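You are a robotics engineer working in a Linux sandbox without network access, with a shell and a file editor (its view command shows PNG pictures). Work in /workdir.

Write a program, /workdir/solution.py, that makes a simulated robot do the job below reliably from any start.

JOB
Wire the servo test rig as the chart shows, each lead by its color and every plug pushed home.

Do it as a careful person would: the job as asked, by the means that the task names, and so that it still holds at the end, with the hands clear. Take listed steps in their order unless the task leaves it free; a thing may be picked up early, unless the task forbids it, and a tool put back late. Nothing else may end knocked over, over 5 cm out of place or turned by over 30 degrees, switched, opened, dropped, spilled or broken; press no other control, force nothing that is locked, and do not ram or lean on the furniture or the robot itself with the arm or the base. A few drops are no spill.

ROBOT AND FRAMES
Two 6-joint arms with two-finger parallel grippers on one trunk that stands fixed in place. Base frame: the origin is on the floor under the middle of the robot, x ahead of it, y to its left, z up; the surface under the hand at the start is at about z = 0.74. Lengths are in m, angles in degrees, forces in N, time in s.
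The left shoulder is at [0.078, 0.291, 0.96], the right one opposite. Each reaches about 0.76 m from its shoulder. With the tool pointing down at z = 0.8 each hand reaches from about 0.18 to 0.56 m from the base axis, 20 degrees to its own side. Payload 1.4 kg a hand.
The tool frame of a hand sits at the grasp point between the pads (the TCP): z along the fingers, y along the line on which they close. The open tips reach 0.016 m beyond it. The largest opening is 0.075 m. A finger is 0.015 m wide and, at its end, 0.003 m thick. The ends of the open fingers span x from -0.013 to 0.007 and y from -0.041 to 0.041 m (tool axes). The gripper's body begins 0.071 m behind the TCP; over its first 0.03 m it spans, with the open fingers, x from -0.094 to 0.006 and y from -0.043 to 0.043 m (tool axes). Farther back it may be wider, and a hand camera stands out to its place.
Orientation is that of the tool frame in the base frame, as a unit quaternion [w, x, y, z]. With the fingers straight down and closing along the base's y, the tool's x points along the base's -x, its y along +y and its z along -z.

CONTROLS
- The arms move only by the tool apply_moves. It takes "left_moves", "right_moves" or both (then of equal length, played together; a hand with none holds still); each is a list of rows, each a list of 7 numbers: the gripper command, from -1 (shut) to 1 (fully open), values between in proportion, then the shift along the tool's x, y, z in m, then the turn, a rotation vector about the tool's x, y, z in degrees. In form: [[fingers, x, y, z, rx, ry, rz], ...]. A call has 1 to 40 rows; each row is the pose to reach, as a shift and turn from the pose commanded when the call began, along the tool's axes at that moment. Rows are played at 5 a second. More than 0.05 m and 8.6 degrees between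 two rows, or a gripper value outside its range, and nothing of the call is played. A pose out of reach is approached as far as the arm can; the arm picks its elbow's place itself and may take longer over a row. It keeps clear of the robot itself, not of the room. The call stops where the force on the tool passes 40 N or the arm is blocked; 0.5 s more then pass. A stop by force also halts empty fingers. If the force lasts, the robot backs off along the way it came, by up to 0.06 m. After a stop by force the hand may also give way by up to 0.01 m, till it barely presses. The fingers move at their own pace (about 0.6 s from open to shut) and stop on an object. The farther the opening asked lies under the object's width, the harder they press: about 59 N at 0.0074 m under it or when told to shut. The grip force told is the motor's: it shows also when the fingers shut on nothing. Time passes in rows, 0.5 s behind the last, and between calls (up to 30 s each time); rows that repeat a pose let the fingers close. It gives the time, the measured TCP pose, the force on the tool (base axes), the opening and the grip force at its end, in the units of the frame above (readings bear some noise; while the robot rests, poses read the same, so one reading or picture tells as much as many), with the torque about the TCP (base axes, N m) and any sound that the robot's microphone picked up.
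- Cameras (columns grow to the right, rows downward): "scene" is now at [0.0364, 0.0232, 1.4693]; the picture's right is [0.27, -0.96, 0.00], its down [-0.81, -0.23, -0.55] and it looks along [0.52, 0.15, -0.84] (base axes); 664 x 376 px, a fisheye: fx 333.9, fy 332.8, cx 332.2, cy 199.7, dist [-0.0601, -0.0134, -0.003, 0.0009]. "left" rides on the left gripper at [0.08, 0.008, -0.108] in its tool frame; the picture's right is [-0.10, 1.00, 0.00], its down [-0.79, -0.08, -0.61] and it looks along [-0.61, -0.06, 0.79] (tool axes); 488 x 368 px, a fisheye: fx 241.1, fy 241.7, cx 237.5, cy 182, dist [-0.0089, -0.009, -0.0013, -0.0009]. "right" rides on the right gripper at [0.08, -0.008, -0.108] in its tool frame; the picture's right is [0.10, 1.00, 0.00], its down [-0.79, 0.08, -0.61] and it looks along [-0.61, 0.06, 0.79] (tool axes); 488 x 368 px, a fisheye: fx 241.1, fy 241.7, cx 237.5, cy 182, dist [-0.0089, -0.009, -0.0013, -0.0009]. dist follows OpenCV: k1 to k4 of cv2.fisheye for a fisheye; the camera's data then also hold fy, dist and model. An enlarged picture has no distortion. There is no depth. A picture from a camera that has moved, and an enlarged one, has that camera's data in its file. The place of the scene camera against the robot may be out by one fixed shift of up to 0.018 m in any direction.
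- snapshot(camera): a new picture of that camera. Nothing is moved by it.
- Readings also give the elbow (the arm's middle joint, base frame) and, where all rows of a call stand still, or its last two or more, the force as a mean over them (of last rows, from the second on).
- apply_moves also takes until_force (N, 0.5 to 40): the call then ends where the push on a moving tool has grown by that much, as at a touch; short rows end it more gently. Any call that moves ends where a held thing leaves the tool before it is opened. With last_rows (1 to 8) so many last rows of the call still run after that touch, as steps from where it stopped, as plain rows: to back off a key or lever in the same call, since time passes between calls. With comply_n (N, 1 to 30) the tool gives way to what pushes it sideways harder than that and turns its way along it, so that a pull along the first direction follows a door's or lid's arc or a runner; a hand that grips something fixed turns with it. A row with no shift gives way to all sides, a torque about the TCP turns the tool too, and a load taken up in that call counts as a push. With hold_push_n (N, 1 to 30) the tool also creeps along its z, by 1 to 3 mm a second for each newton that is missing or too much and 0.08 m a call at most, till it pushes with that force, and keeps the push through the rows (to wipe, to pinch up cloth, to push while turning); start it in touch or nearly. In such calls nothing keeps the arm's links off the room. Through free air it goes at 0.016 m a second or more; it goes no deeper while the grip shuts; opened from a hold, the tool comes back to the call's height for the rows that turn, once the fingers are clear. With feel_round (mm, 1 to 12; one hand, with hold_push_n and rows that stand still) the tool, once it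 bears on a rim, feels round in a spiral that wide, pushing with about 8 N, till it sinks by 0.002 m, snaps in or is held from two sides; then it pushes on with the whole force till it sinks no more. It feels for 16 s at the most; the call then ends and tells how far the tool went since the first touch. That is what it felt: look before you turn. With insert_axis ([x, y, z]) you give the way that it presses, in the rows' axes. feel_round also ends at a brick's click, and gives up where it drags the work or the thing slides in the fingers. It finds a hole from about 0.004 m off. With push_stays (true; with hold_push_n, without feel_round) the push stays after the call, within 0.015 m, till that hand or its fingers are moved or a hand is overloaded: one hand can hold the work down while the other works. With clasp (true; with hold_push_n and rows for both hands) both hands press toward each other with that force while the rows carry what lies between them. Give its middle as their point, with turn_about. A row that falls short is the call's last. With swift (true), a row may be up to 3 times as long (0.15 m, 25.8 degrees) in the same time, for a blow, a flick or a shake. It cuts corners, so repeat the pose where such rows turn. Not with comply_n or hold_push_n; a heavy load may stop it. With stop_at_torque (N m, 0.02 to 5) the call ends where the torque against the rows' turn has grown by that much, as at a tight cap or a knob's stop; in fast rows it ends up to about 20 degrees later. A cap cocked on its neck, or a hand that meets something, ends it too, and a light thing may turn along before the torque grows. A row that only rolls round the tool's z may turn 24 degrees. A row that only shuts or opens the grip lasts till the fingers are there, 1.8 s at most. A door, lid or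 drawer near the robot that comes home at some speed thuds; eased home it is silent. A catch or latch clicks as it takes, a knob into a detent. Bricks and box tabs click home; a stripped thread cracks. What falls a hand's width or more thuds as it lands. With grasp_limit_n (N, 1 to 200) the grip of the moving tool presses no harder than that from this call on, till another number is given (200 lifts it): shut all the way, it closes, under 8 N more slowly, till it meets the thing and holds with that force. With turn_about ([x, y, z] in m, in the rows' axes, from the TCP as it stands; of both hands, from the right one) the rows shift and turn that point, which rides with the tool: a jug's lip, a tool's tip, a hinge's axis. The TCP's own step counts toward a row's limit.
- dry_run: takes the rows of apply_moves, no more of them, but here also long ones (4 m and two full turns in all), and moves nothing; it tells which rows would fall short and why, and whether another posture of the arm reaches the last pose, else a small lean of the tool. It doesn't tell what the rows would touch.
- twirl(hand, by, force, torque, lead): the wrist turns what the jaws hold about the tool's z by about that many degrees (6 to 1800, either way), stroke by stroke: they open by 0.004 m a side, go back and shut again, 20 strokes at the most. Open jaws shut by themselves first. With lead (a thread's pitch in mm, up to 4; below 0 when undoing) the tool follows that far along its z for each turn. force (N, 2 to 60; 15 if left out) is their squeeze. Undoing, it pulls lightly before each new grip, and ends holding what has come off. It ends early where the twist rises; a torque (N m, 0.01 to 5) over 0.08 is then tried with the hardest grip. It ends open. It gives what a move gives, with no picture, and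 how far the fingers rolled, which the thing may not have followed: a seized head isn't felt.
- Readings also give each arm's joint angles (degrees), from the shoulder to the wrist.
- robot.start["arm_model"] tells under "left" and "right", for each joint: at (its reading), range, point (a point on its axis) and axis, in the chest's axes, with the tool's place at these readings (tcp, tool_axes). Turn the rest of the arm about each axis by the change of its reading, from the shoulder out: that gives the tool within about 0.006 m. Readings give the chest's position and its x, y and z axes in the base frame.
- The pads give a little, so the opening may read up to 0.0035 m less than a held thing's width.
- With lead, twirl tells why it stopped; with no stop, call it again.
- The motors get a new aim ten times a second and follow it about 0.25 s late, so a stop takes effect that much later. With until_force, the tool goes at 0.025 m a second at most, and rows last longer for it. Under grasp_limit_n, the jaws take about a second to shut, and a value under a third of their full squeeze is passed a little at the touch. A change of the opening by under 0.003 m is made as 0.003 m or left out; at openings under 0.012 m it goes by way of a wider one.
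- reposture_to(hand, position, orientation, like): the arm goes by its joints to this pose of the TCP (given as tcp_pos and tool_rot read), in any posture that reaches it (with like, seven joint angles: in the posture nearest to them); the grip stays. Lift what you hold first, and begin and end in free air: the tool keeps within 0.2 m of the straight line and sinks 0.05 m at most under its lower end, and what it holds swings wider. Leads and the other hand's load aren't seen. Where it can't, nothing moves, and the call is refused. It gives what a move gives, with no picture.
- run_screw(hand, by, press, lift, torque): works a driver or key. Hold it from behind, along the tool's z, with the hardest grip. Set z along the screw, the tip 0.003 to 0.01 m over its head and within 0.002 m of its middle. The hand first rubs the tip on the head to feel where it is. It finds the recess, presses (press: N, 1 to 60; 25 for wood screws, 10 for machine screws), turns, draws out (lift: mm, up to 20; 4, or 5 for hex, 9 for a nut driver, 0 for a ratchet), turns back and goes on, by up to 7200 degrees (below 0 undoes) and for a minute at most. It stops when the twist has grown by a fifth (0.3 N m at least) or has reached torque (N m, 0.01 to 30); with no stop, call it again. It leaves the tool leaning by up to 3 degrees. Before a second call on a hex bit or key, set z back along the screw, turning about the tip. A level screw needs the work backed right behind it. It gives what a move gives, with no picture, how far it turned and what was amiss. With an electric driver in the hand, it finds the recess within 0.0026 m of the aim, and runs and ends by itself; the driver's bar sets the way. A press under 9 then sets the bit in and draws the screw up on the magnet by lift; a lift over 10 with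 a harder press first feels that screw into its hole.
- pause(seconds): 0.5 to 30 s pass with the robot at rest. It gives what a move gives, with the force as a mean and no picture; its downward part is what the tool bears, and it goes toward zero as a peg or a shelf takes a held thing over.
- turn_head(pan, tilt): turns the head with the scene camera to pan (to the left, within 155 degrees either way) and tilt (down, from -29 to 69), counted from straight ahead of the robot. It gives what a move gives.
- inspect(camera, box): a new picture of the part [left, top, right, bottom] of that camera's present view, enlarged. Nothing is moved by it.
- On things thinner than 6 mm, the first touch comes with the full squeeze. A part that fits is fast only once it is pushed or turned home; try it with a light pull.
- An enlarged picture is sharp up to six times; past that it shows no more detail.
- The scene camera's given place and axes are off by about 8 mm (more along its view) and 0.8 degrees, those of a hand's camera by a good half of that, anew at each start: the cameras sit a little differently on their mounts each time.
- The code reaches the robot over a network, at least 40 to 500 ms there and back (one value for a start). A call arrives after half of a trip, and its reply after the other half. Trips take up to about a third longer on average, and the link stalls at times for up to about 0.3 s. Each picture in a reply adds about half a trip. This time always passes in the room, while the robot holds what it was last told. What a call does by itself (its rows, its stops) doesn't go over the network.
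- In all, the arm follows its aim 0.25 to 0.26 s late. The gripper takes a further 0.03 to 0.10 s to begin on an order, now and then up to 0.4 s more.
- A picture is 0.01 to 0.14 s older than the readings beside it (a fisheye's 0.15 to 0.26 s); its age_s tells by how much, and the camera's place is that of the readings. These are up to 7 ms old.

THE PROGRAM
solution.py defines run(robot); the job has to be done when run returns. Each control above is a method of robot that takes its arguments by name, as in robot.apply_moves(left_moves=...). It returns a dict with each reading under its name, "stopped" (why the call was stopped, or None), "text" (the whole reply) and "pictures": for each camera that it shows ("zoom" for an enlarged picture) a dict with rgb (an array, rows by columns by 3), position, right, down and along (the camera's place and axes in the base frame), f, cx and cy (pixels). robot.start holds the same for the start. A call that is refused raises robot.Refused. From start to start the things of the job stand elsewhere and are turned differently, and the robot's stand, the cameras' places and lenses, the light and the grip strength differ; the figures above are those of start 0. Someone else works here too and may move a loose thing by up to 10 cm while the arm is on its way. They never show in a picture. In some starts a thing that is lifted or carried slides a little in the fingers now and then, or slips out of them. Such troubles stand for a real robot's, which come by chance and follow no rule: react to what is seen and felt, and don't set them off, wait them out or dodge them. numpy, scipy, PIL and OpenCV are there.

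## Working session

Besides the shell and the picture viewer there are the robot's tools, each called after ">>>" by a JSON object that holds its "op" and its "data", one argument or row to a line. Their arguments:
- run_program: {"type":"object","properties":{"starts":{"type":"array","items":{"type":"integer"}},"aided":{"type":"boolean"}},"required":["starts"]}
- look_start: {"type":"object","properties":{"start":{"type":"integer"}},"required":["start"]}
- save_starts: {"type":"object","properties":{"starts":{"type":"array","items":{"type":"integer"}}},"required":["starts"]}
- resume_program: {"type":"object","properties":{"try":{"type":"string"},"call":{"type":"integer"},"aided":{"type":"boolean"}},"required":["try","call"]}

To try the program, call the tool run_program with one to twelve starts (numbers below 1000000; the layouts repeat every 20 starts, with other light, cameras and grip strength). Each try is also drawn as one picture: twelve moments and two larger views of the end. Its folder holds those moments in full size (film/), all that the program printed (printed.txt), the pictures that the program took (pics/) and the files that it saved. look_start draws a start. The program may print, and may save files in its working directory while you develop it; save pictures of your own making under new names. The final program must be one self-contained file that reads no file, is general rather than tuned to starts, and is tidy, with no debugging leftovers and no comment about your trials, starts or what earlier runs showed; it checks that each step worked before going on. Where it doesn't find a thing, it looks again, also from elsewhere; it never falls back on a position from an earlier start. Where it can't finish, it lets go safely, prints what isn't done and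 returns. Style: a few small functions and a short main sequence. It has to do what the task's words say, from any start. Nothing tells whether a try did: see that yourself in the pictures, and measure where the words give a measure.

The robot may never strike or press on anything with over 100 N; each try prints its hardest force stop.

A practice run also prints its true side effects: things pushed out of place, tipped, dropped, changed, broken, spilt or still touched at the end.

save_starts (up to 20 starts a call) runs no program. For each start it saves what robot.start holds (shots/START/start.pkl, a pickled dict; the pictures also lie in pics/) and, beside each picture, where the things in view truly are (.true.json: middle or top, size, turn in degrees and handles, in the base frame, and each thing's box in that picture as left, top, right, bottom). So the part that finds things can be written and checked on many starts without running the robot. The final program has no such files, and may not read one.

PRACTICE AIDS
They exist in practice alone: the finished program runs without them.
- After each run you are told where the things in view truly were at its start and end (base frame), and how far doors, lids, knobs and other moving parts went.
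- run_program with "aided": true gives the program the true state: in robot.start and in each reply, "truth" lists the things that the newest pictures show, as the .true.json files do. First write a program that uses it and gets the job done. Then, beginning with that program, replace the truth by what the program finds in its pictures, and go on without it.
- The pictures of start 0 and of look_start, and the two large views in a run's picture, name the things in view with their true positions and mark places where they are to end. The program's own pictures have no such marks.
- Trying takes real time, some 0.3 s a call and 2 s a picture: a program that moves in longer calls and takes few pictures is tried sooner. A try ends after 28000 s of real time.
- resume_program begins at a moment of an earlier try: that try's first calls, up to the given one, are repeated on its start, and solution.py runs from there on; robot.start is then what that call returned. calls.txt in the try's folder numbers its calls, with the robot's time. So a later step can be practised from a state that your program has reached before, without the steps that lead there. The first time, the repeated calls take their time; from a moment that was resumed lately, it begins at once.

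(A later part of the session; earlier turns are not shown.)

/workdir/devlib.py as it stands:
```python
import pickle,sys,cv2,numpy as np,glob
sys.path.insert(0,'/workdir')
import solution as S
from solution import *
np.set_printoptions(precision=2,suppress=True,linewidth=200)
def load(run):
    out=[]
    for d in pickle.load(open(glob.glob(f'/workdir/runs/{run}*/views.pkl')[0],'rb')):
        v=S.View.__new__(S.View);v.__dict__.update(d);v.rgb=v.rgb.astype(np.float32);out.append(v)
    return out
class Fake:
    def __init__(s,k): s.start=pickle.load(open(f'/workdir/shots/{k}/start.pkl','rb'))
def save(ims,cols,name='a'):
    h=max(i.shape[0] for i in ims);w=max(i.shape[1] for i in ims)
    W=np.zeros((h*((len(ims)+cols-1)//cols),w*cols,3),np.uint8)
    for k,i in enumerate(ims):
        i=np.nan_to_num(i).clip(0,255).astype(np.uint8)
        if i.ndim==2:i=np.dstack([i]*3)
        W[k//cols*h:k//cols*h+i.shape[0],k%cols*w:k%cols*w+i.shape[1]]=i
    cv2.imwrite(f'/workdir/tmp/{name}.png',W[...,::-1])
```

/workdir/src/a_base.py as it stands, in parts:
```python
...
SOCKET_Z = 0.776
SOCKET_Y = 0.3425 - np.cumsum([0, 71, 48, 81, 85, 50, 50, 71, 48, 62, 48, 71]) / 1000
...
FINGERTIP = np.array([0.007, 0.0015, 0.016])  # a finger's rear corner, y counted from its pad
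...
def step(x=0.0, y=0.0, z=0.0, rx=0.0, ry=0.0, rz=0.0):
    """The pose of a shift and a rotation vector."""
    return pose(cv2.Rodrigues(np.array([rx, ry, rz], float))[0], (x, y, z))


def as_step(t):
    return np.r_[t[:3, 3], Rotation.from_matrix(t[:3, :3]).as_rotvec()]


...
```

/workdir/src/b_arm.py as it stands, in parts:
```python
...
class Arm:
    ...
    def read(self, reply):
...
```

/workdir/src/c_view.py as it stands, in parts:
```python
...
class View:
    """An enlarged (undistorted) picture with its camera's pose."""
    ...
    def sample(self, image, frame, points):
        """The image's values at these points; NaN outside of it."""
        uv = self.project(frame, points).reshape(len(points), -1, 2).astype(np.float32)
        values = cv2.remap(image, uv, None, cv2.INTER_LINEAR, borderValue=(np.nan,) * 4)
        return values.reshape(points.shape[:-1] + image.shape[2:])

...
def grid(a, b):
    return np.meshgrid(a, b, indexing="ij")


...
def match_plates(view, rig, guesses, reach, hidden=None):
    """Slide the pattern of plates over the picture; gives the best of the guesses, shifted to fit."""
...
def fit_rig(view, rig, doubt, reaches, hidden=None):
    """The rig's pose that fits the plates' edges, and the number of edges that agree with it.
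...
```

>>> {"op": "run_program", "data": {
  "starts": [1,2,3,4,5,6,7,8,9,10],
  "aided": true
}}

```text
start 1: the program ran to its end; ended at 96 s after 42 calls; force stops 0; side effects: none; picture: runs/013_start1/film.png
truly, at the start (base frame, m): red lead middle [0.363, 0.274, 0.743]; red plug middle [0.465, 0.293, 0.747], turned -99.0 degrees; red plug middle [0.455, 0.225, 0.747], turned -98.0 degrees; orange lead middle [0.362, -0.099, 0.743]; orange plug middle [0.465, -0.088, 0.747], turned -103.0 degrees; orange plug middle [0.451, -0.154, 0.747], turned -103.0 degrees; white lead middle [0.281, -0.359, 0.743]; white plug middle [0.373, -0.312, 0.747], turned -82.0 degrees; white plug middle [0.383, -0.379, 0.747], turned -82.0 degrees; blue lead middle [0.256, 0.339, 0.743]; blue plug middle [0.36, 0.361, 0.747], turned -97.0 degrees; blue plug middle [0.351, 0.293, 0.747], turned -97.0 degrees; green lead middle [0.358, -0.271, 0.743]; green plug middle [0.446, -0.217, 0.747], turned -73.0 degrees; green plug middle [0.466, -0.282, 0.747], turned -73.0 degrees; yellow lead middle [0.31, 0.06, 0.743]
truly, at the end (base frame, m): red lead middle [0.363, 0.274, 0.743]; red plug middle [0.465, 0.293, 0.747], turned -99.0 degrees; red plug middle [0.455, 0.225, 0.747], turned -98.0 degrees; orange lead middle [0.362, -0.099, 0.743]; orange plug middle [0.465, -0.088, 0.747], turned -103.0 degrees; orange plug middle [0.451, -0.154, 0.747], turned -103.0 degrees; white lead middle [0.281, -0.36, 0.743]; white plug middle [0.373, -0.312, 0.747], turned -82.0 degrees; white plug middle [0.383, -0.38, 0.747], turned -81.0 degrees; blue lead middle [0.256, 0.339, 0.743]; blue plug middle [0.36, 0.361, 0.747], turned -97.0 degrees; blue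 plug middle [0.351, 0.293, 0.747], turned -97.0 degrees; green lead middle [0.358, -0.271, 0.743]; green plug middle [0.446, -0.217, 0.747], turned -73.0 degrees; green plug middle [0.466, -0.282, 0.747], turned -73.0 degrees; yellow lead middle [0.31, 0.06, 0.743]

start 2: the program ran to its end; ended at 100 s after 42 calls; force stops 0; side effects: none; picture: runs/013_start2/film.png
truly, at the start (base frame, m): red lead middle [0.378, 0.316, 0.743]; red plug middle [0.476, 0.353, 0.747], turned -88.0 degrees; red plug middle [0.478, 0.285, 0.747], turned -88.0 degrees; orange lead middle [0.29, -0.027, 0.743]; orange plug middle [0.391, 0.001, 0.747], turned -93.0 degrees; orange plug middle [0.387, -0.067, 0.747], turned -93.0 degrees; white lead middle [0.226, -0.208, 0.742]; white plug middle [0.318, -0.159, 0.747], turned -81.0 degrees; white plug middle [0.328, -0.227, 0.747], turned -81.0 degrees; blue lead middle [0.258, 0.387, 0.743]; blue plug middle [0.364, 0.382, 0.747], turned -112.0 degrees; blue plug middle [0.339, 0.319, 0.747], turned -111.0 degrees; green lead middle [0.365, -0.165, 0.743]; green plug middle [0.459, -0.13, 0.747], turned -79.0 degrees; green plug middle [0.471, -0.197, 0.747], turned -80.0 degrees; yellow lead middle [0.361, 0.173, 0.743]
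truly, at the end (base frame, m): red lead middle [0.378, 0.316, 0.743]; red plug middle [0.476, 0.353, 0.747], turned -88.0 degrees; red plug middle [0.478, 0.285, 0.747], turned -88.0 degrees; orange lead middle [0.29, -0.027, 0.743]; orange plug middle [0.391, 0.001, 0.747], turned -93.0 degrees; orange plug middle [0.387, -0.067, 0.747], turned -93.0 degrees; white lead middle [0.226, -0.208, 0.742]; white plug middle [0.318, -0.159, 0.747], turned -81.0 degrees; white plug middle [0.328, -0.227, 0.747], turned -81.0 degrees; blue lead middle [0.258, 0.387, 0.743]; blue plug middle [0.364, 0.382, 0.747], turned -112.0 degrees; blue plug middle [0.339, 0.319, 0.747], turned -111.0 degrees; green lead middle [0.365, -0.165, 0.743]; green plug middle [0.459, -0.13, 0.747], turned -79.0 degrees; green plug middle [0.471, -0.197, 0.747], turned -80.0 degrees; yellow lead middle [0.361, 0.173, 0.743]

start 3: the program crashed; ended at 44 s after 13 calls; force stops 0; side effects: none; picture: runs/013_start3/film.png
truly, at the start (base frame, m): red lead middle [0.289, 0.34, 0.743]; red plug middle [0.387, 0.376, 0.747], turned -89.0 degrees; red plug middle [0.389, 0.308, 0.747], turned -89.0 degrees; orange lead middle [0.369, 0.063, 0.743]; orange plug middle [0.47, 0.087, 0.747], turned -95.0 degrees; orange plug middle [0.464, 0.02, 0.747], turned -95.0 degrees; white lead middle [0.336, -0.253, 0.743]; white plug middle [0.41, -0.181, 0.747], turned -65.0 degrees; white plug middle [0.439, -0.242, 0.747], turned -65.0 degrees; blue lead middle [0.333, 0.491, 0.743]; blue plug middle [0.437, 0.509, 0.747], turned -99.0 degrees; blue plug middle [0.427, 0.442, 0.747], turned -99.0 degrees; green lead middle [0.353, -0.136, 0.743]; green plug middle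 [0.41, -0.048, 0.747], turned -52.0 degrees; green plug middle [0.452, -0.102, 0.747], turned -52.0 degrees; yellow lead middle [0.376, 0.212, 0.743]
truly, at the end (base frame, m): red lead middle [0.289, 0.34, 0.743]; red plug middle [0.387, 0.376, 0.747], turned -89.0 degrees; red plug middle [0.389, 0.308, 0.747], turned -89.0 degrees; orange lead middle [0.369, 0.063, 0.743]; orange plug middle [0.47, 0.087, 0.747], turned -95.0 degrees; orange plug middle [0.464, 0.02, 0.747], turned -95.0 degrees; white lead middle [0.336, -0.253, 0.743]; white plug middle [0.41, -0.181, 0.747], turned -65.0 degrees; white plug middle [0.439, -0.242, 0.747], turned -65.0 degrees; blue lead middle [0.333, 0.491, 0.743]; blue plug middle [0.437, 0.509, 0.747], turned -99.0 degrees; blue plug middle [0.427, 0.442, 0.747], turned -99.0 degrees; green lead middle [0.353, -0.136, 0.743]; green plug middle [0.41, -0.048, 0.747], turned -52.0 degrees; green plug middle [0.452, -0.102, 0.747], turned -52.0 degrees; yellow lead middle [0.376, 0.212, 0.743]
Traceback (most recent call last):
  File "solution.py", line 482, in run
    arms, rig = setup(robot)
                ~~~~~^^^^^^^
  File "solution.py", line 466, in setup
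    arm.move(*([step(z=0.08) @ goal] if k == 0 else []), goal)
    ~~~~~~~~^^^^^^^^^^^^^^^^^^^^^^^^^^^^^^^^^^^^^^^^^^^^^^^^^^
  File "solution.py", line 171, in move
    path = self.route(goals, stride)
  File "solution.py", line 164, in route
    raise Setback("out of reach")
<run_path>.Setback: out of reach

start 4: the program crashed; ended at 39 s after 13 calls; force stops 0; side effects: none; picture: runs/013_start4/film.png
truly, at the start (base frame, m): red lead middle [0.233, 0.41, 0.743]; red plug middle [0.336, 0.394, 0.747], turned -118.0 degrees; red plug middle [0.304, 0.333, 0.747], turned -118.0 degrees; orange lead middle [0.261, 0.122, 0.743]; orange plug middle [0.347, 0.182, 0.747], turned -74.0 degrees; orange plug middle [0.366, 0.116, 0.747], turned -74.0 degrees; white lead middle [0.275, -0.151, 0.743]; white plug middle [0.376, -0.128, 0.747], turned -96.0 degrees; white plug middle [0.369, -0.195, 0.747], turned -96.0 degrees; blue lead middle [0.221, 0.547, 0.743]; blue plug middle [0.318, 0.588, 0.747], turned -86.0 degrees; blue plug middle [0.323, 0.52, 0.747], turned -86.0 degrees; green lead middle [0.281, -0.055, 0.743]; green plug middle [0.357, 0.018, 0.747], turned -65.0 degrees; green plug middle [0.386, -0.044, 0.747], turned -65.0 degrees; yellow lead middle [0.293, 0.316, 0.743]
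truly, at the end (base frame, m): red lead middle [0.233, 0.41, 0.743]; red plug middle [0.336, 0.394, 0.747], turned -118.0 degrees; red plug middle [0.304, 0.333, 0.747], turned -118.0 degrees; orange lead middle [0.261, 0.122, 0.743]; orange plug middle [0.347, 0.182, 0.747], turned -74.0 degrees; orange plug middle [0.366, 0.116, 0.747], turned -74.0 degrees; white lead middle [0.275, -0.151, 0.743]; white plug middle [0.376, -0.128, 0.747], turned -96.0 degrees; white plug middle [0.369, -0.195, 0.747], turned -96.0 degrees; blue lead middle [0.221, 0.547, 0.743]; blue plug middle [0.318, 0.588, 0.747], turned -86.0 degrees; blue plug middle [0.323, 0.52, 0.747], turned -86.0 degrees; green lead middle [0.281, -0.055, 0.743]; green plug middle [0.357, 0.018, 0.747], turned -65.0 degrees; green plug middle [0.386, -0.044, 0.747], turned -65.0 degrees; yellow lead middle [0.293, 0.316, 0.743]
Traceback (most recent call last):
  File "solution.py", line 482, in run
    arms, rig = setup(robot)
                ~~~~~^^^^^^^
  File "solution.py", line 466, in setup
    arm.move(*([step(z=0.08) @ goal] if k == 0 else []), goal)
    ~~~~~~~~^^^^^^^^^^^^^^^^^^^^^^^^^^^^^^^^^^^^^^^^^^^^^^^^^^
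  File "solution.py", line 171, in move
    path = self.route(goals, stride)
  File "solution.py", line 164, in route
    raise Setback("out of reach")
<run_path>.Setback: out of reach

start 5: the program crashed; ended at 55 s after 21 calls; force stops 0; side effects: none; picture: runs/013_start5/film.png
truly, at the start (base frame, m): red lead middle [0.311, 0.278, 0.743]; red plug middle [0.411, 0.308, 0.747], turned -92.0 degrees; red plug middle [0.408, 0.24, 0.747], turned -92.0 degrees; orange lead middle [0.295, -0.022, 0.743]; orange plug middle [0.378, 0.041, 0.747], turned -72.0 degrees; orange plug middle [0.4, -0.023, 0.747], turned -72.0 degrees; white lead middle [0.305, -0.264, 0.743]; white plug middle [0.408, -0.276, 0.747], turned -116.0 degrees; white plug middle [0.379, -0.337, 0.747], turned -116.0 degrees; blue lead middle [0.336, 0.395, 0.743]; blue plug middle [0.431, 0.441, 0.747], turned -83.0 degrees; blue plug middle [0.439, 0.373, 0.747], turned -83.0 degrees; green lead middle [0.314, -0.157, 0.743]; green plug middle [0.402, -0.098, 0.747], turned -75.0 degrees; green plug middle [0.42, -0.164, 0.747], turned -75.0 degrees; yellow lead middle [0.36, 0.085, 0.743]
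truly, at the end (base frame, m): red lead middle [0.311, 0.278, 0.743]; red plug middle [0.411, 0.308, 0.747], turned -92.0 degrees; red plug middle [0.408, 0.24, 0.747], turned -92.0 degrees; orange lead middle [0.295, -0.022, 0.743]; orange plug middle [0.378, 0.041, 0.747], turned -72.0 degrees; orange plug middle [0.4, -0.023, 0.747], turned -72.0 degrees; white lead middle [0.305, -0.264, 0.743]; white plug middle [0.408, -0.276, 0.747], turned -116.0 degrees; white plug middle [0.379, -0.337, 0.747], turned -116.0 degrees; blue lead middle [0.336, 0.395, 0.743]; blue plug middle [0.431, 0.441, 0.747], turned -83.0 degrees; blue plug middle [0.439, 0.373, 0.747], turned -83.0 degrees; green lead middle [0.314, -0.157, 0.743]; green plug middle [0.402, -0.098, 0.747], turned -75.0 degrees; green plug middle [0.42, -0.164, 0.747], turned -75.0 degrees; yellow lead middle [0.36, 0.085, 0.743]
Traceback (most recent call last):
  File "solution.py", line 482, in run
    arms, rig = setup(robot)
                ~~~~~^^^^^^^
  File "solution.py", line 473, in setup
    arm.move(step(z=0.08) @ goal, parked(arm))
    ~~~~~~~~^^^^^^^^^^^^^^^^^^^^^^^^^^^^^^^^^^
  File "solution.py", line 171, in move
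    path = self.route(goals, stride)
  File "solution.py", line 164, in route
    raise Setback("out of reach")
<run_path>.Setback: out of reach

start 6: the program ran to its end; ended at 108 s after 42 calls; force stops 0; side effects: none; picture: runs/013_start6/film.png
truly, at the start (base frame, m): red lead middle [0.359, 0.278, 0.743]; red plug middle [0.446, 0.337, 0.747], turned -75.0 degrees; red plug middle [0.464, 0.271, 0.747], turned -75.0 degrees; orange lead middle [0.315, 0.084, 0.743]; orange plug middle [0.418, 0.068, 0.747], turned -118.0 degrees; orange plug middle [0.387, 0.008, 0.747], turned -118.0 degrees; white lead middle [0.253, -0.183, 0.744]; white plug middle [0.355, -0.176, 0.747], turned -105.0 degrees; white plug middle [0.34, -0.241, 0.747], turned -103.0 degrees; blue lead middle [0.248, 0.392, 0.743]; blue plug middle [0.336, 0.451, 0.747], turned -75.0 degrees; blue plug middle [0.354, 0.386, 0.747], turned -75.0 degrees; green lead middle [0.248, -0.104, 0.744]; green plug middle [0.334, -0.042, 0.747], turned -74.0 degrees; green plug middle [0.353, -0.108, 0.747], turned -73.0 degrees; yellow lead middle [0.313, 0.194, 0.743]
truly, at the end (base frame, m): red lead middle [0.359, 0.278, 0.743]; red plug middle [0.446, 0.337, 0.747], turned -75.0 degrees; red plug middle [0.464, 0.271, 0.747], turned -75.0 degrees; orange lead middle [0.315, 0.084, 0.743]; orange plug middle [0.418, 0.068, 0.747], turned -118.0 degrees; orange plug middle [0.387, 0.008, 0.747], turned -118.0 degrees; white lead middle [0.253, -0.183, 0.744]; white plug middle [0.355, -0.176, 0.747], turned -105.0 degrees; white plug middle [0.34, -0.241, 0.747], turned -103.0 degrees; blue lead middle [0.248, 0.392, 0.743]; blue plug middle [0.336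, 0.451, 0.747], turned -75.0 degrees; blue plug middle [0.354, 0.386, 0.747], turned -75.0 degrees; green lead middle [0.248, -0.104, 0.744]; green plug middle [0.334, -0.042, 0.747], turned -74.0 degrees; green plug middle [0.353, -0.108, 0.747], turned -73.0 degrees; yellow lead middle [0.313, 0.194, 0.743]

start 7: the program crashed; ended at 41 s after 13 calls; force stops 0; side effects: none; picture: runs/013_start7/film.png
truly, at the start (base frame, m): red lead middle [0.349, 0.348, 0.743]; red plug middle [0.449, 0.378, 0.747], turned -93.0 degrees; red plug middle [0.446, 0.31, 0.747], turned -93.0 degrees; orange lead middle [0.317, 0.054, 0.743]; orange plug middle [0.416, 0.087, 0.747], turned -91.0 degrees; orange plug middle [0.415, 0.019, 0.747], turned -91.0 degrees; white lead middle [0.255, -0.157, 0.743]; white plug middle [0.355, -0.132, 0.747], turned -95.0 degrees; white plug middle [0.349, -0.2, 0.747], turned -95.0 degrees; blue lead middle [0.36, 0.472, 0.743]; blue plug middle [0.465, 0.487, 0.747], turned -101.0 degrees; blue plug middle [0.453, 0.42, 0.747], turned -101.0 degrees; green lead middle [0.365, -0.109, 0.743]; green plug middle [0.442, -0.079, 0.747], turned -65.0 degrees; green plug middle [0.471, -0.141, 0.747], turned -65.0 degrees; yellow lead middle [0.307, 0.243, 0.743]
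truly, at the end (base frame, m): red lead middle [0.349, 0.348, 0.743]; red plug middle [0.449, 0.378, 0.747], turned -93.0 degrees; red plug middle [0.446, 0.31, 0.747], turned -93.0 degrees; orange lead middle [0.317, 0.054, 0.743]; orange plug middle [0.416, 0.087, 0.747], turned -91.0 degrees; orange plug middle [0.415, 0.019, 0.747], turned -91.0 degrees; white lead middle [0.255, -0.157, 0.743]; white plug middle [0.355, -0.132, 0.747], turned -95.0 degrees; white plug middle [0.349, -0.2, 0.747], turned -95.0 degrees; blue lead middle [0.36, 0.472, 0.743]; blue plug middle [0.465, 0.487, 0.747], turned -101.0 degrees; blue plug middle [0.453, 0.42, 0.747], turned -101.0 degrees; green lead middle [0.365, -0.109, 0.743]; green plug middle [0.442, -0.079, 0.747], turned -65.0 degrees; green plug middle [0.471, -0.141, 0.747], turned -65.0 degrees; yellow lead middle [0.307, 0.243, 0.743]
Traceback (most recent call last):
  File "solution.py", line 482, in run
    arms, rig = setup(robot)
                ~~~~~^^^^^^^
  File "solution.py", line 466, in setup
    arm.move(*([step(z=0.08) @ goal] if k == 0 else []), goal)
    ~~~~~~~~^^^^^^^^^^^^^^^^^^^^^^^^^^^^^^^^^^^^^^^^^^^^^^^^^^
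  File "solution.py", line 171, in move
    path = self.route(goals, stride)
  File "solution.py", line 164, in route
    raise Setback("out of reach")
<run_path>.Setback: out of reach

start 8: the program crashed; ended at 39 s after 13 calls; force stops 0; side effects: none; picture: runs/013_start8/film.png
truly, at the start (base frame, m): red lead middle [0.274, 0.306, 0.743]; red plug middle [0.349, 0.383, 0.747], turned -60.0 degrees; red plug middle [0.373, 0.322, 0.747], turned -62.0 degrees; orange lead middle [0.379, 0.117, 0.743]; orange plug middle [0.463, 0.186, 0.747], turned -79.0 degrees; orange plug middle [0.476, 0.119, 0.747], turned -79.0 degrees; white lead middle [0.298, -0.258, 0.743]; white plug middle [0.364, -0.179, 0.747], turned -59.0 degrees; white plug middle [0.399, -0.237, 0.747], turned -59.0 degrees; blue lead middle [0.356, 0.431, 0.743]; blue plug middle [0.438, 0.494, 0.747], turned -67.0 degrees; blue plug middle [0.465, 0.432, 0.747], turned -67.0 degrees; green lead middle [0.263, -0.041, 0.743]; green plug middle [0.364, -0.009, 0.747], turned -91.0 degrees; green plug middle [0.363, -0.077, 0.747], turned -91.0 degrees; yellow lead middle [0.285, 0.202, 0.743]
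truly, at the end (base frame, m): red lead middle [0.274, 0.306, 0.743]; red plug middle [0.349, 0.383, 0.747], turned -60.0 degrees; red plug middle [0.373, 0.322, 0.747], turned -62.0 degrees; orange lead middle [0.379, 0.117, 0.743]; orange plug middle [0.463, 0.186, 0.747], turned -79.0 degrees; white lead middle [0.298, -0.258, 0.743]; white plug middle [0.364, -0.179, 0.747], turned -59.0 degrees; white plug middle [0.399, -0.237, 0.747], turned -59.0 degrees; blue lead middle [0.356, 0.431, 0.743]; blue plug middle [0.438, 0.494, 0.747], turned -67.0 degrees; blue plug middle [0.465, 0.432, 0.747], turned -67.0 degrees; green lead middle [0.263, -0.041, 0.743]; green plug middle [0.364, -0.009, 0.747], turned -91.0 degrees; green plug middle [0.363, -0.077, 0.747], turned -91.0 degrees; yellow lead middle [0.285, 0.202, 0.743]; yellow plug middle [0.389, 0.232, 0.747], turned -89.0 degrees
Traceback (most recent call last):
  File "solution.py", line 482, in run
    arms, rig = setup(robot)
                ~~~~~^^^^^^^
  File "solution.py", line 466, in setup
    arm.move(*([step(z=0.08) @ goal] if k == 0 else []), goal)
    ~~~~~~~~^^^^^^^^^^^^^^^^^^^^^^^^^^^^^^^^^^^^^^^^^^^^^^^^^^
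  File "solution.py", line 171, in move
    path = self.route(goals, stride)
  File "solution.py", line 164, in route
    raise Setback("out of reach")
<run_path>.Setback: out of reach

start 9: the program crashed; ended at 0 s after 0 calls; force stops 0; side effects: none; picture: runs/013_start9/film.png
truly, at the start (base frame, m): red lead middle [0.319, 0.335, 0.743]; red plug middle [0.404, 0.396, 0.747], turned -73.0 degrees; red plug middle [0.424, 0.331, 0.747], turned -73.0 degrees; orange lead middle [0.359, 0.098, 0.743]; orange plug middle [0.46, 0.121, 0.747], turned -96.0 degrees; orange plug middle [0.454, 0.054, 0.747], turned -96.0 degrees; white lead middle [0.317, -0.148, 0.743]; white plug middle [0.421, -0.144, 0.747], turned -107.0 degrees; white plug middle [0.401, -0.209, 0.747], turned -107.0 degrees; blue lead middle [0.249, 0.46, 0.743]; blue plug middle [0.344, 0.507, 0.747], turned -83.0 degrees; blue plug middle [0.353, 0.44, 0.747], turned -82.0 degrees; green lead middle [0.28, -0.063, 0.743]; green plug middle [0.366, -0.001, 0.747], turned -73.0 degrees; green plug middle [0.386, -0.066, 0.747], turned -73.0 degrees; yellow lead middle [0.303, 0.197, 0.743]
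truly, at the end (base frame, m): red lead middle [0.319, 0.335, 0.743]; red plug middle [0.404, 0.396, 0.747], turned -73.0 degrees; red plug middle [0.424, 0.331, 0.747], turned -73.0 degrees; orange lead middle [0.359, 0.098, 0.743]; orange plug middle [0.46, 0.121, 0.747], turned -96.0 degrees; orange plug middle [0.454, 0.054, 0.747], turned -96.0 degrees; white lead middle [0.317, -0.148, 0.743]; white plug middle [0.421, -0.144, 0.747], turned -107.0 degrees; white plug middle [0.401, -0.209, 0.747], turned -107.0 degrees; blue lead middle [0.249, 0.46, 0.743]; blue plug middle [0.344, 0.507, 0.747], turned -83.0 degrees; blue plug middle [0.353, 0.44, 0.747], turned -82.0 degrees; green lead middle [0.28, -0.063, 0.743]; green plug middle [0.366, -0.001, 0.747], turned -73.0 degrees; green plug middle [0.386, -0.066, 0.747], turned -73.0 degrees; yellow lead middle [0.303, 0.197, 0.743]
Traceback (most recent call last):
  File "solution.py", line 482, in run
    arms, rig = setup(robot)
                ~~~~~^^^^^^^
  File "solution.py", line 458, in setup
    arm.move(parked(arm))
    ~~~~~~~~^^^^^^^^^^^^^
  File "solution.py", line 171, in move
    path = self.route(goals, stride)
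  File "solution.py", line 164, in route
    raise Setback("out of reach")
<run_path>.Setback: out of reach

start 10: the program ran to its end; ended at 102 s after 42 calls; force stops 0; side effects: none; picture: runs/013_start10/film.png
truly, at the start (base frame, m): red lead middle [0.299, 0.294, 0.743]; red plug middle [0.401, 0.313, 0.747], turned -98.0 degrees; red plug middle [0.391, 0.246, 0.747], turned -98.0 degrees; orange lead middle [0.352, -0.017, 0.743]; orange plug middle [0.44, 0.039, 0.747], turned -76.0 degrees; orange plug middle [0.456, -0.027, 0.747], turned -76.0 degrees; white lead middle [0.27, -0.221, 0.743]; white plug middle [0.368, -0.256, 0.747], turned -129.0 degrees; white plug middle [0.325, -0.309, 0.747], turned -129.0 degrees; blue lead middle [0.37, 0.371, 0.743]; blue plug middle [0.465, 0.42, 0.747], turned -82.0 degrees; blue plug middle [0.475, 0.353, 0.747], turned -82.0 degrees; green lead middle [0.346, -0.113, 0.743]; green plug middle [0.451, -0.118, 0.747], turned -111.0 degrees; green plug middle [0.427, -0.181, 0.747], turned -111.0 degrees; yellow lead middle [0.341, 0.159, 0.743]
truly, at the end (base frame, m): red lead middle [0.299, 0.294, 0.743]; red plug middle [0.401, 0.313, 0.747], turned -98.0 degrees; red plug middle [0.391, 0.246, 0.747], turned -98.0 degrees; orange lead middle [0.352, -0.017, 0.743]; orange plug middle [0.439, 0.039, 0.747], turned -77.0 degrees; orange plug middle [0.456, -0.027, 0.747], turned -76.0 degrees; white lead middle [0.27, -0.221, 0.743]; white plug middle [0.368, -0.256, 0.747], turned -129.0 degrees; white plug middle [0.325, -0.309, 0.747], turned -129.0 degrees; blue lead middle [0.37, 0.371, 0.743]; blue plug middle [0.465, 0.42, 0.747], turned -82.0 degrees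; blue plug middle [0.475, 0.353, 0.747], turned -82.0 degrees; green lead middle [0.346, -0.113, 0.743]; green plug middle [0.451, -0.118, 0.747], turned -111.0 degrees; green plug middle [0.427, -0.181, 0.747], turned -111.0 degrees; yellow lead middle [0.341, 0.159, 0.743]
```

```bash
cd /workdir
for k in 1 2 3 4 5 6 7 8 10; do grep -A0 "scene rig" runs/013_start$k/log.txt; grep "learnt" runs/013_start$k/log.txt | tail -1; grep "mount shift" runs/013_start$k/log.txt | tr '\n' ' '; echo; done; grep -h -o "row[^;]*short[^']*" -r runs/00[345]*/printed.txt | head -3
cat > tmp/t1.py <<'E'
import sys; sys.path.insert(0,'/workdir')
from devlib import *
S.dev_print=lambda *a:None
def scene_rig(view):
    x, y = grid(np.arange(0.4, 0.75, 0.002), np.arange(-0.35, 0.55, 0.002))
    top = np.nan_to_num(view.sample(view.rgb, np.eye(4), np.dstack([x, y, 0 * x + 0.8])))
    blue = ((top[..., 2] > 1.5 * top[..., 0] + 5) & (top[..., 2] > 1.15 * top[..., 1])).astype(np.float32)
    _, _, _, (col, row) = cv2.minMaxLoc(cv2.GaussianBlur(cv2.blur(blue, (80, 35)), (0, 0), 3))
    rig = step(x[row, col] - 0.025, y[row, col] - SOCKET_Y[MOTOR_SENSOR], SOCKET_Z)
    ray = rig[:3, 3] - view.camera[:3, 3]
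    guesses = [step(*ray * s, rz=a) for s in np.arange(-0.04, 0.041, 0.008) for a in np.radians(np.arange(-10, 10.1, 0.5))]
    rig = match_plates(view, rig, guesses, 0.035)
    return fit_rig(view, rig, (0.02, 0.015), (0.005, 0.004, 0.003, 0.002))
ims=[]
for k in (1,2,6,10,4,8):
    V=load('013_start%d/'%k) if 0 else None
    V=[]
    for d in pickle.load(open(f'/workdir/runs/013_start{k}/views.pkl','rb')):
        v=S.View.__new__(S.View);v.__dict__.update(d);v.rgb=v.rgb.astype(np.float32);V.append(v)
    sc=[v for v in V if v.tag=='scene'] or V[:1]
    rig,n=scene_rig(sc[0]); print(k,n,as_step(rig)*[1000,1000,1000,57.3,57.3,57.3])
    x,y=grid(np.arange(0.2,-0.42,-0.0017),np.arange(0.75,-0.75,-0.0017))
    im=np.nan_to_num(sc[0].sample(sc[0].rgb,rig,np.dstack([x,y,0*x-0.029])))
    for v in sc[1:]:
        p=v.sample(v.rgb,rig,np.dstack([x,y,0*x-0.029])); im=np.where(np.isfinite(p),p,im)
    im[np.argmin(abs(x[:,0]+0.3)),::4]=255
    for yy in (-0.5,0.5): im[::4,np.argmin(abs(y[0]-yy))]=255
    ims.append(im)
save(ims,2)
E
python3 tmp/t1.py
```

```text
scene rig [515.65   4.73 760.45  -0.25   0.7    0.44] 123
   learnt [ 0.52 -0.01  0.78] -1.3139174051857652 [-0.1 -0.6  0.1 -1.1 -2.2 -0.1 -1.7 -0.3  0.4  1.3 -0.9  2.3] 
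   mount shift [-1.16 -2.91  1.88]    mount shift [ 3.56 -0.67 -4.68] 
scene rig [520.49  45.89 769.19  -0.08   0.28  -0.09] 113
   learnt [0.52 0.04 0.78] -1.1787668686522905 [ 0.5 -0.5 -0.1  0.1  0.7  2.1 -0.4 -0.1  0.2  1.9  0.6  2.7] 
   mount shift [ 3.86 -2.24 -3.26]    mount shift [ 0.53  2.24 -1.3 ] 
scene rig [529.85 147.12 759.58   0.65   0.2   -0.89] 121
   learnt [0.5  0.14 0.78] -0.5810725345167931 [ 0.  -0.8  1.   2.3 -0.6  2.6 -0.  -0.  -0.   0.  -0.  -0. ] 
   mount shift [ 1.03  1.02 -4.57] 
scene rig [472.07 204.56 779.95  -0.42   0.22   0.42] 114
   learnt [0.47 0.2  0.78] 0.34311031970928396 [-0.  -0.5  0.1  0.4  0.3  1.9  0.  -0.  -0.  -0.  -0.  -0. ] 
   mount shift [-1.69  5.93  2.47] 
scene rig [507.87  51.48 775.71   0.32   0.14   0.37] 126
   learnt [0.51 0.05 0.78] 1.171699672420777 [ 0.  -0.1 -0.1  2.8  1.  -1.5  0.6  0.8  1.6 -4.8 -1.1 -1.6] 
   mount shift [-10.11   1.09   0.14]    mount shift [-2.96  4.27 14.6 ] 
scene rig [516.02  85.03 780.86  -0.53  -0.34  -0.58] 119
   learnt [0.52 0.09 0.78] -0.4601545378323817 [ 0.4 -0.7  0.1 -0.8 -0.3 -0.5  0.6 -0.2  0.3 -0.6  3.  -0.2] 
   mount shift [-3.2  -5.15 -1.61]    mount shift [7.31 1.98 1.77] 
scene rig [525.07 148.75 770.71  -0.25  -0.55   0.11] 123
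   learnt [0.52 0.15 0.78] 0.7011553683969457 [-0.  -0.3  0.   1.1  0.4  0.7  0.   0.  -0.   0.   0.   0. ] 
   mount shift [-4.44 -2.82  6.89] 
scene rig [524.36 155.04 768.37   0.37   0.35  -0.32] 131
   learnt [0.51 0.14 0.78] 0.06382397242996407 [ 0.  -0.3  0.1  1.7 -1.   3.2 -0.  -0.   0.   0.   0.   0. ] 
   mount shift [ 6.82  7.36 -5.82] 
scene rig [530.03  41.97 769.67  -0.33   0.42   0.57] 128
   learnt [0.51 0.05 0.78] 0.9130812573613709 [-0.6 -0.2  0.2  2.  -1.2  2.4  1.2  0.2  0.4 -0.9  2.2 -3.4] 
   mount shift [-5.75  1.71  9.41]    mount shift [ 6.64 -1.69 -8.22] 
1 91 [514.7    5.46 759.64  -0.11   0.59   0.59]
2 101 [520.05  46.98 769.23  -0.1    1.18  -0.06]
6 112 [517.07  84.87 780.59  -0.49   0.02  -0.46]
10 94 [530.01  41.95 768.14  -0.25   0.8    0.68]
4 114 [472.07 204.56 779.95  -0.42   0.22   0.42]
8 131 [524.36 155.04 768.37   0.37   0.35  -0.32]
```

View /workdir/tmp/a.png

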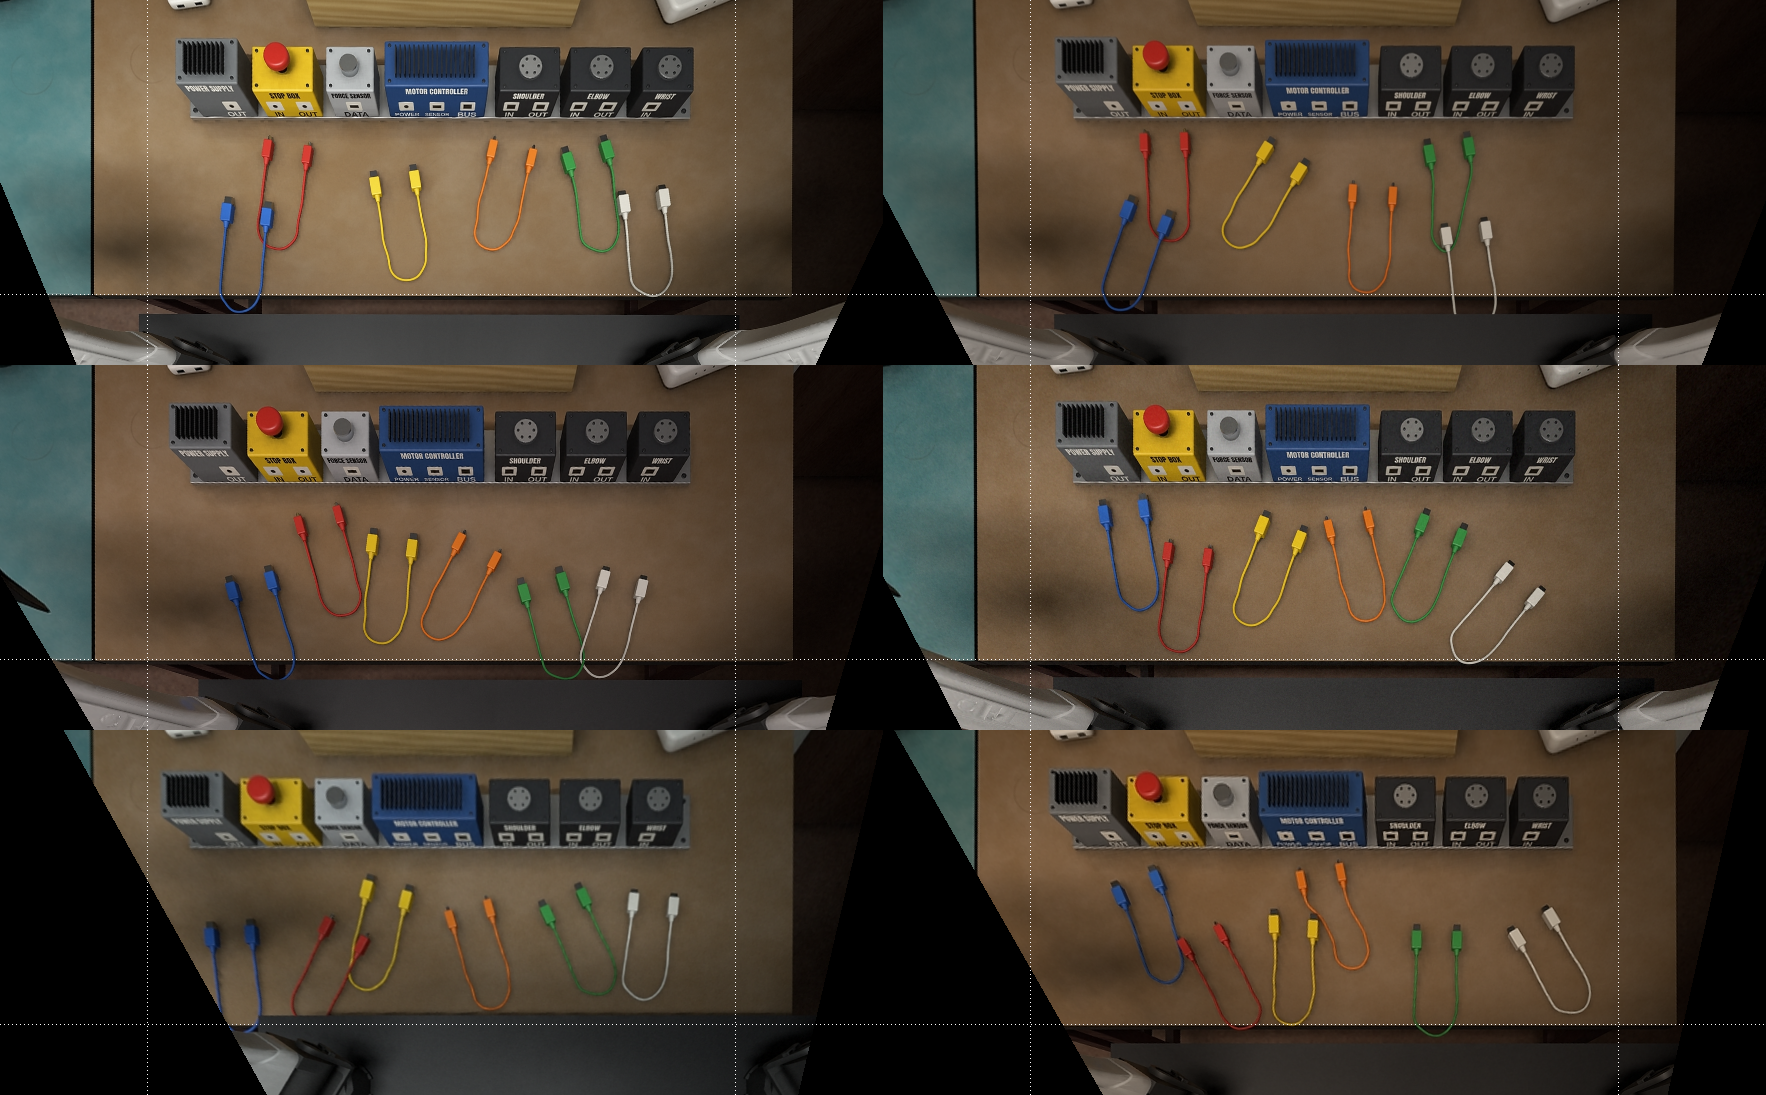

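```bash
cd /workdir
python3 - <<'E'
s=open('devlib.py').read()
s=s.replace("glob.glob(f'/workdir/runs/{run}*/views.pkl')[0]","(glob.glob(f'/workdir/runs/{run}/views.pkl')+glob.glob(f'/workdir/runs/{run}*/views.pkl'))[0]")
s+="S.dev_print=lambda *a:None\n"
open('devlib.py','w').write(s)
E
cat > tmp/t2.py <<'E'
import sys; sys.path.insert(0,'/workdir')
from devlib import *
ims=[]
for k in (1,2,6,10):
    V=load('013_start%d'%k)
    for v in V:
        if v.tag.startswith(('over','near')): ims.append(cv2.resize(v.rgb[::-1,::-1],(300,300),interpolation=cv2.INTER_AREA))
save(ims,6)
ims=[]
for k in (5,8,10,6):
    V=load('013_start%d'%k)
    for j in (1,5):
      views=V[j:j+4]
      if len(views)<4: continue
      view=views[0]; light=np.max([v.rgb for v in views],axis=(0,3))
      for side in (1,-1):
        middle = side * (view.width / 2 + FINGERTIP[1])
        z, y = grid(np.arange(-0.008, 0.036, 0.0002), middle + np.arange(-0.016, 0.016, 0.0002))
        ims.append(view.sample(light, view.tool, np.dstack([FINGERTIP[0] + 0 * y, y, z]))*1.8)
save(ims,8,'b')
E
python3 tmp/t2.py; grep -h "tip\|mount" runs/013_start5/log.txt; grep -A8 learnt runs/013_start5/log.txt | tail -9
```

```text
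   tip 32.361015 105.545525 167 0.04241437125748491 0.035399999999999925
   tip 30.407051 129.36877 172 -0.047753488372093075 0.034199999999999925
   mount shift [-10.11   1.09   0.14]
   tip 32.30466 143.21875 174 0.03654942528735624 0.006199999999999976
   tip 30.974798 73.43469 147 -0.04479319727891162 0.005999999999999976
   mount shift [-2.96  4.27 14.6 ]
   learnt [0.51 0.05 0.78] 1.171699672420777 [ 0.  -0.1 -0.1  2.8  1.  -1.5  0.6  0.8  1.6 -4.8 -1.1 -1.6] 
 [[ 8.4 -4.3 -1.7 -2.1  0.8 -3.2]
 [-1.4  0.9  0.5  0.   0.2 -0.2]
 [-0.3 -0.6 -0.2  0.8  0.  -1. ]
 [ 0.1  2.8  0.9  1.  -0.6  0.9]
 [ 0.1  0.3 -0.2  0.5 -0.9 -0.6]
 [-0.8 -0.1  1.1  0.4  1.5  0. ]
 [-0.4  1.1 -0.3 -0.2  1.1 -0.8]
 [ 3.6 -4.9  0.2 -0.5  1.8  0.2]]
```

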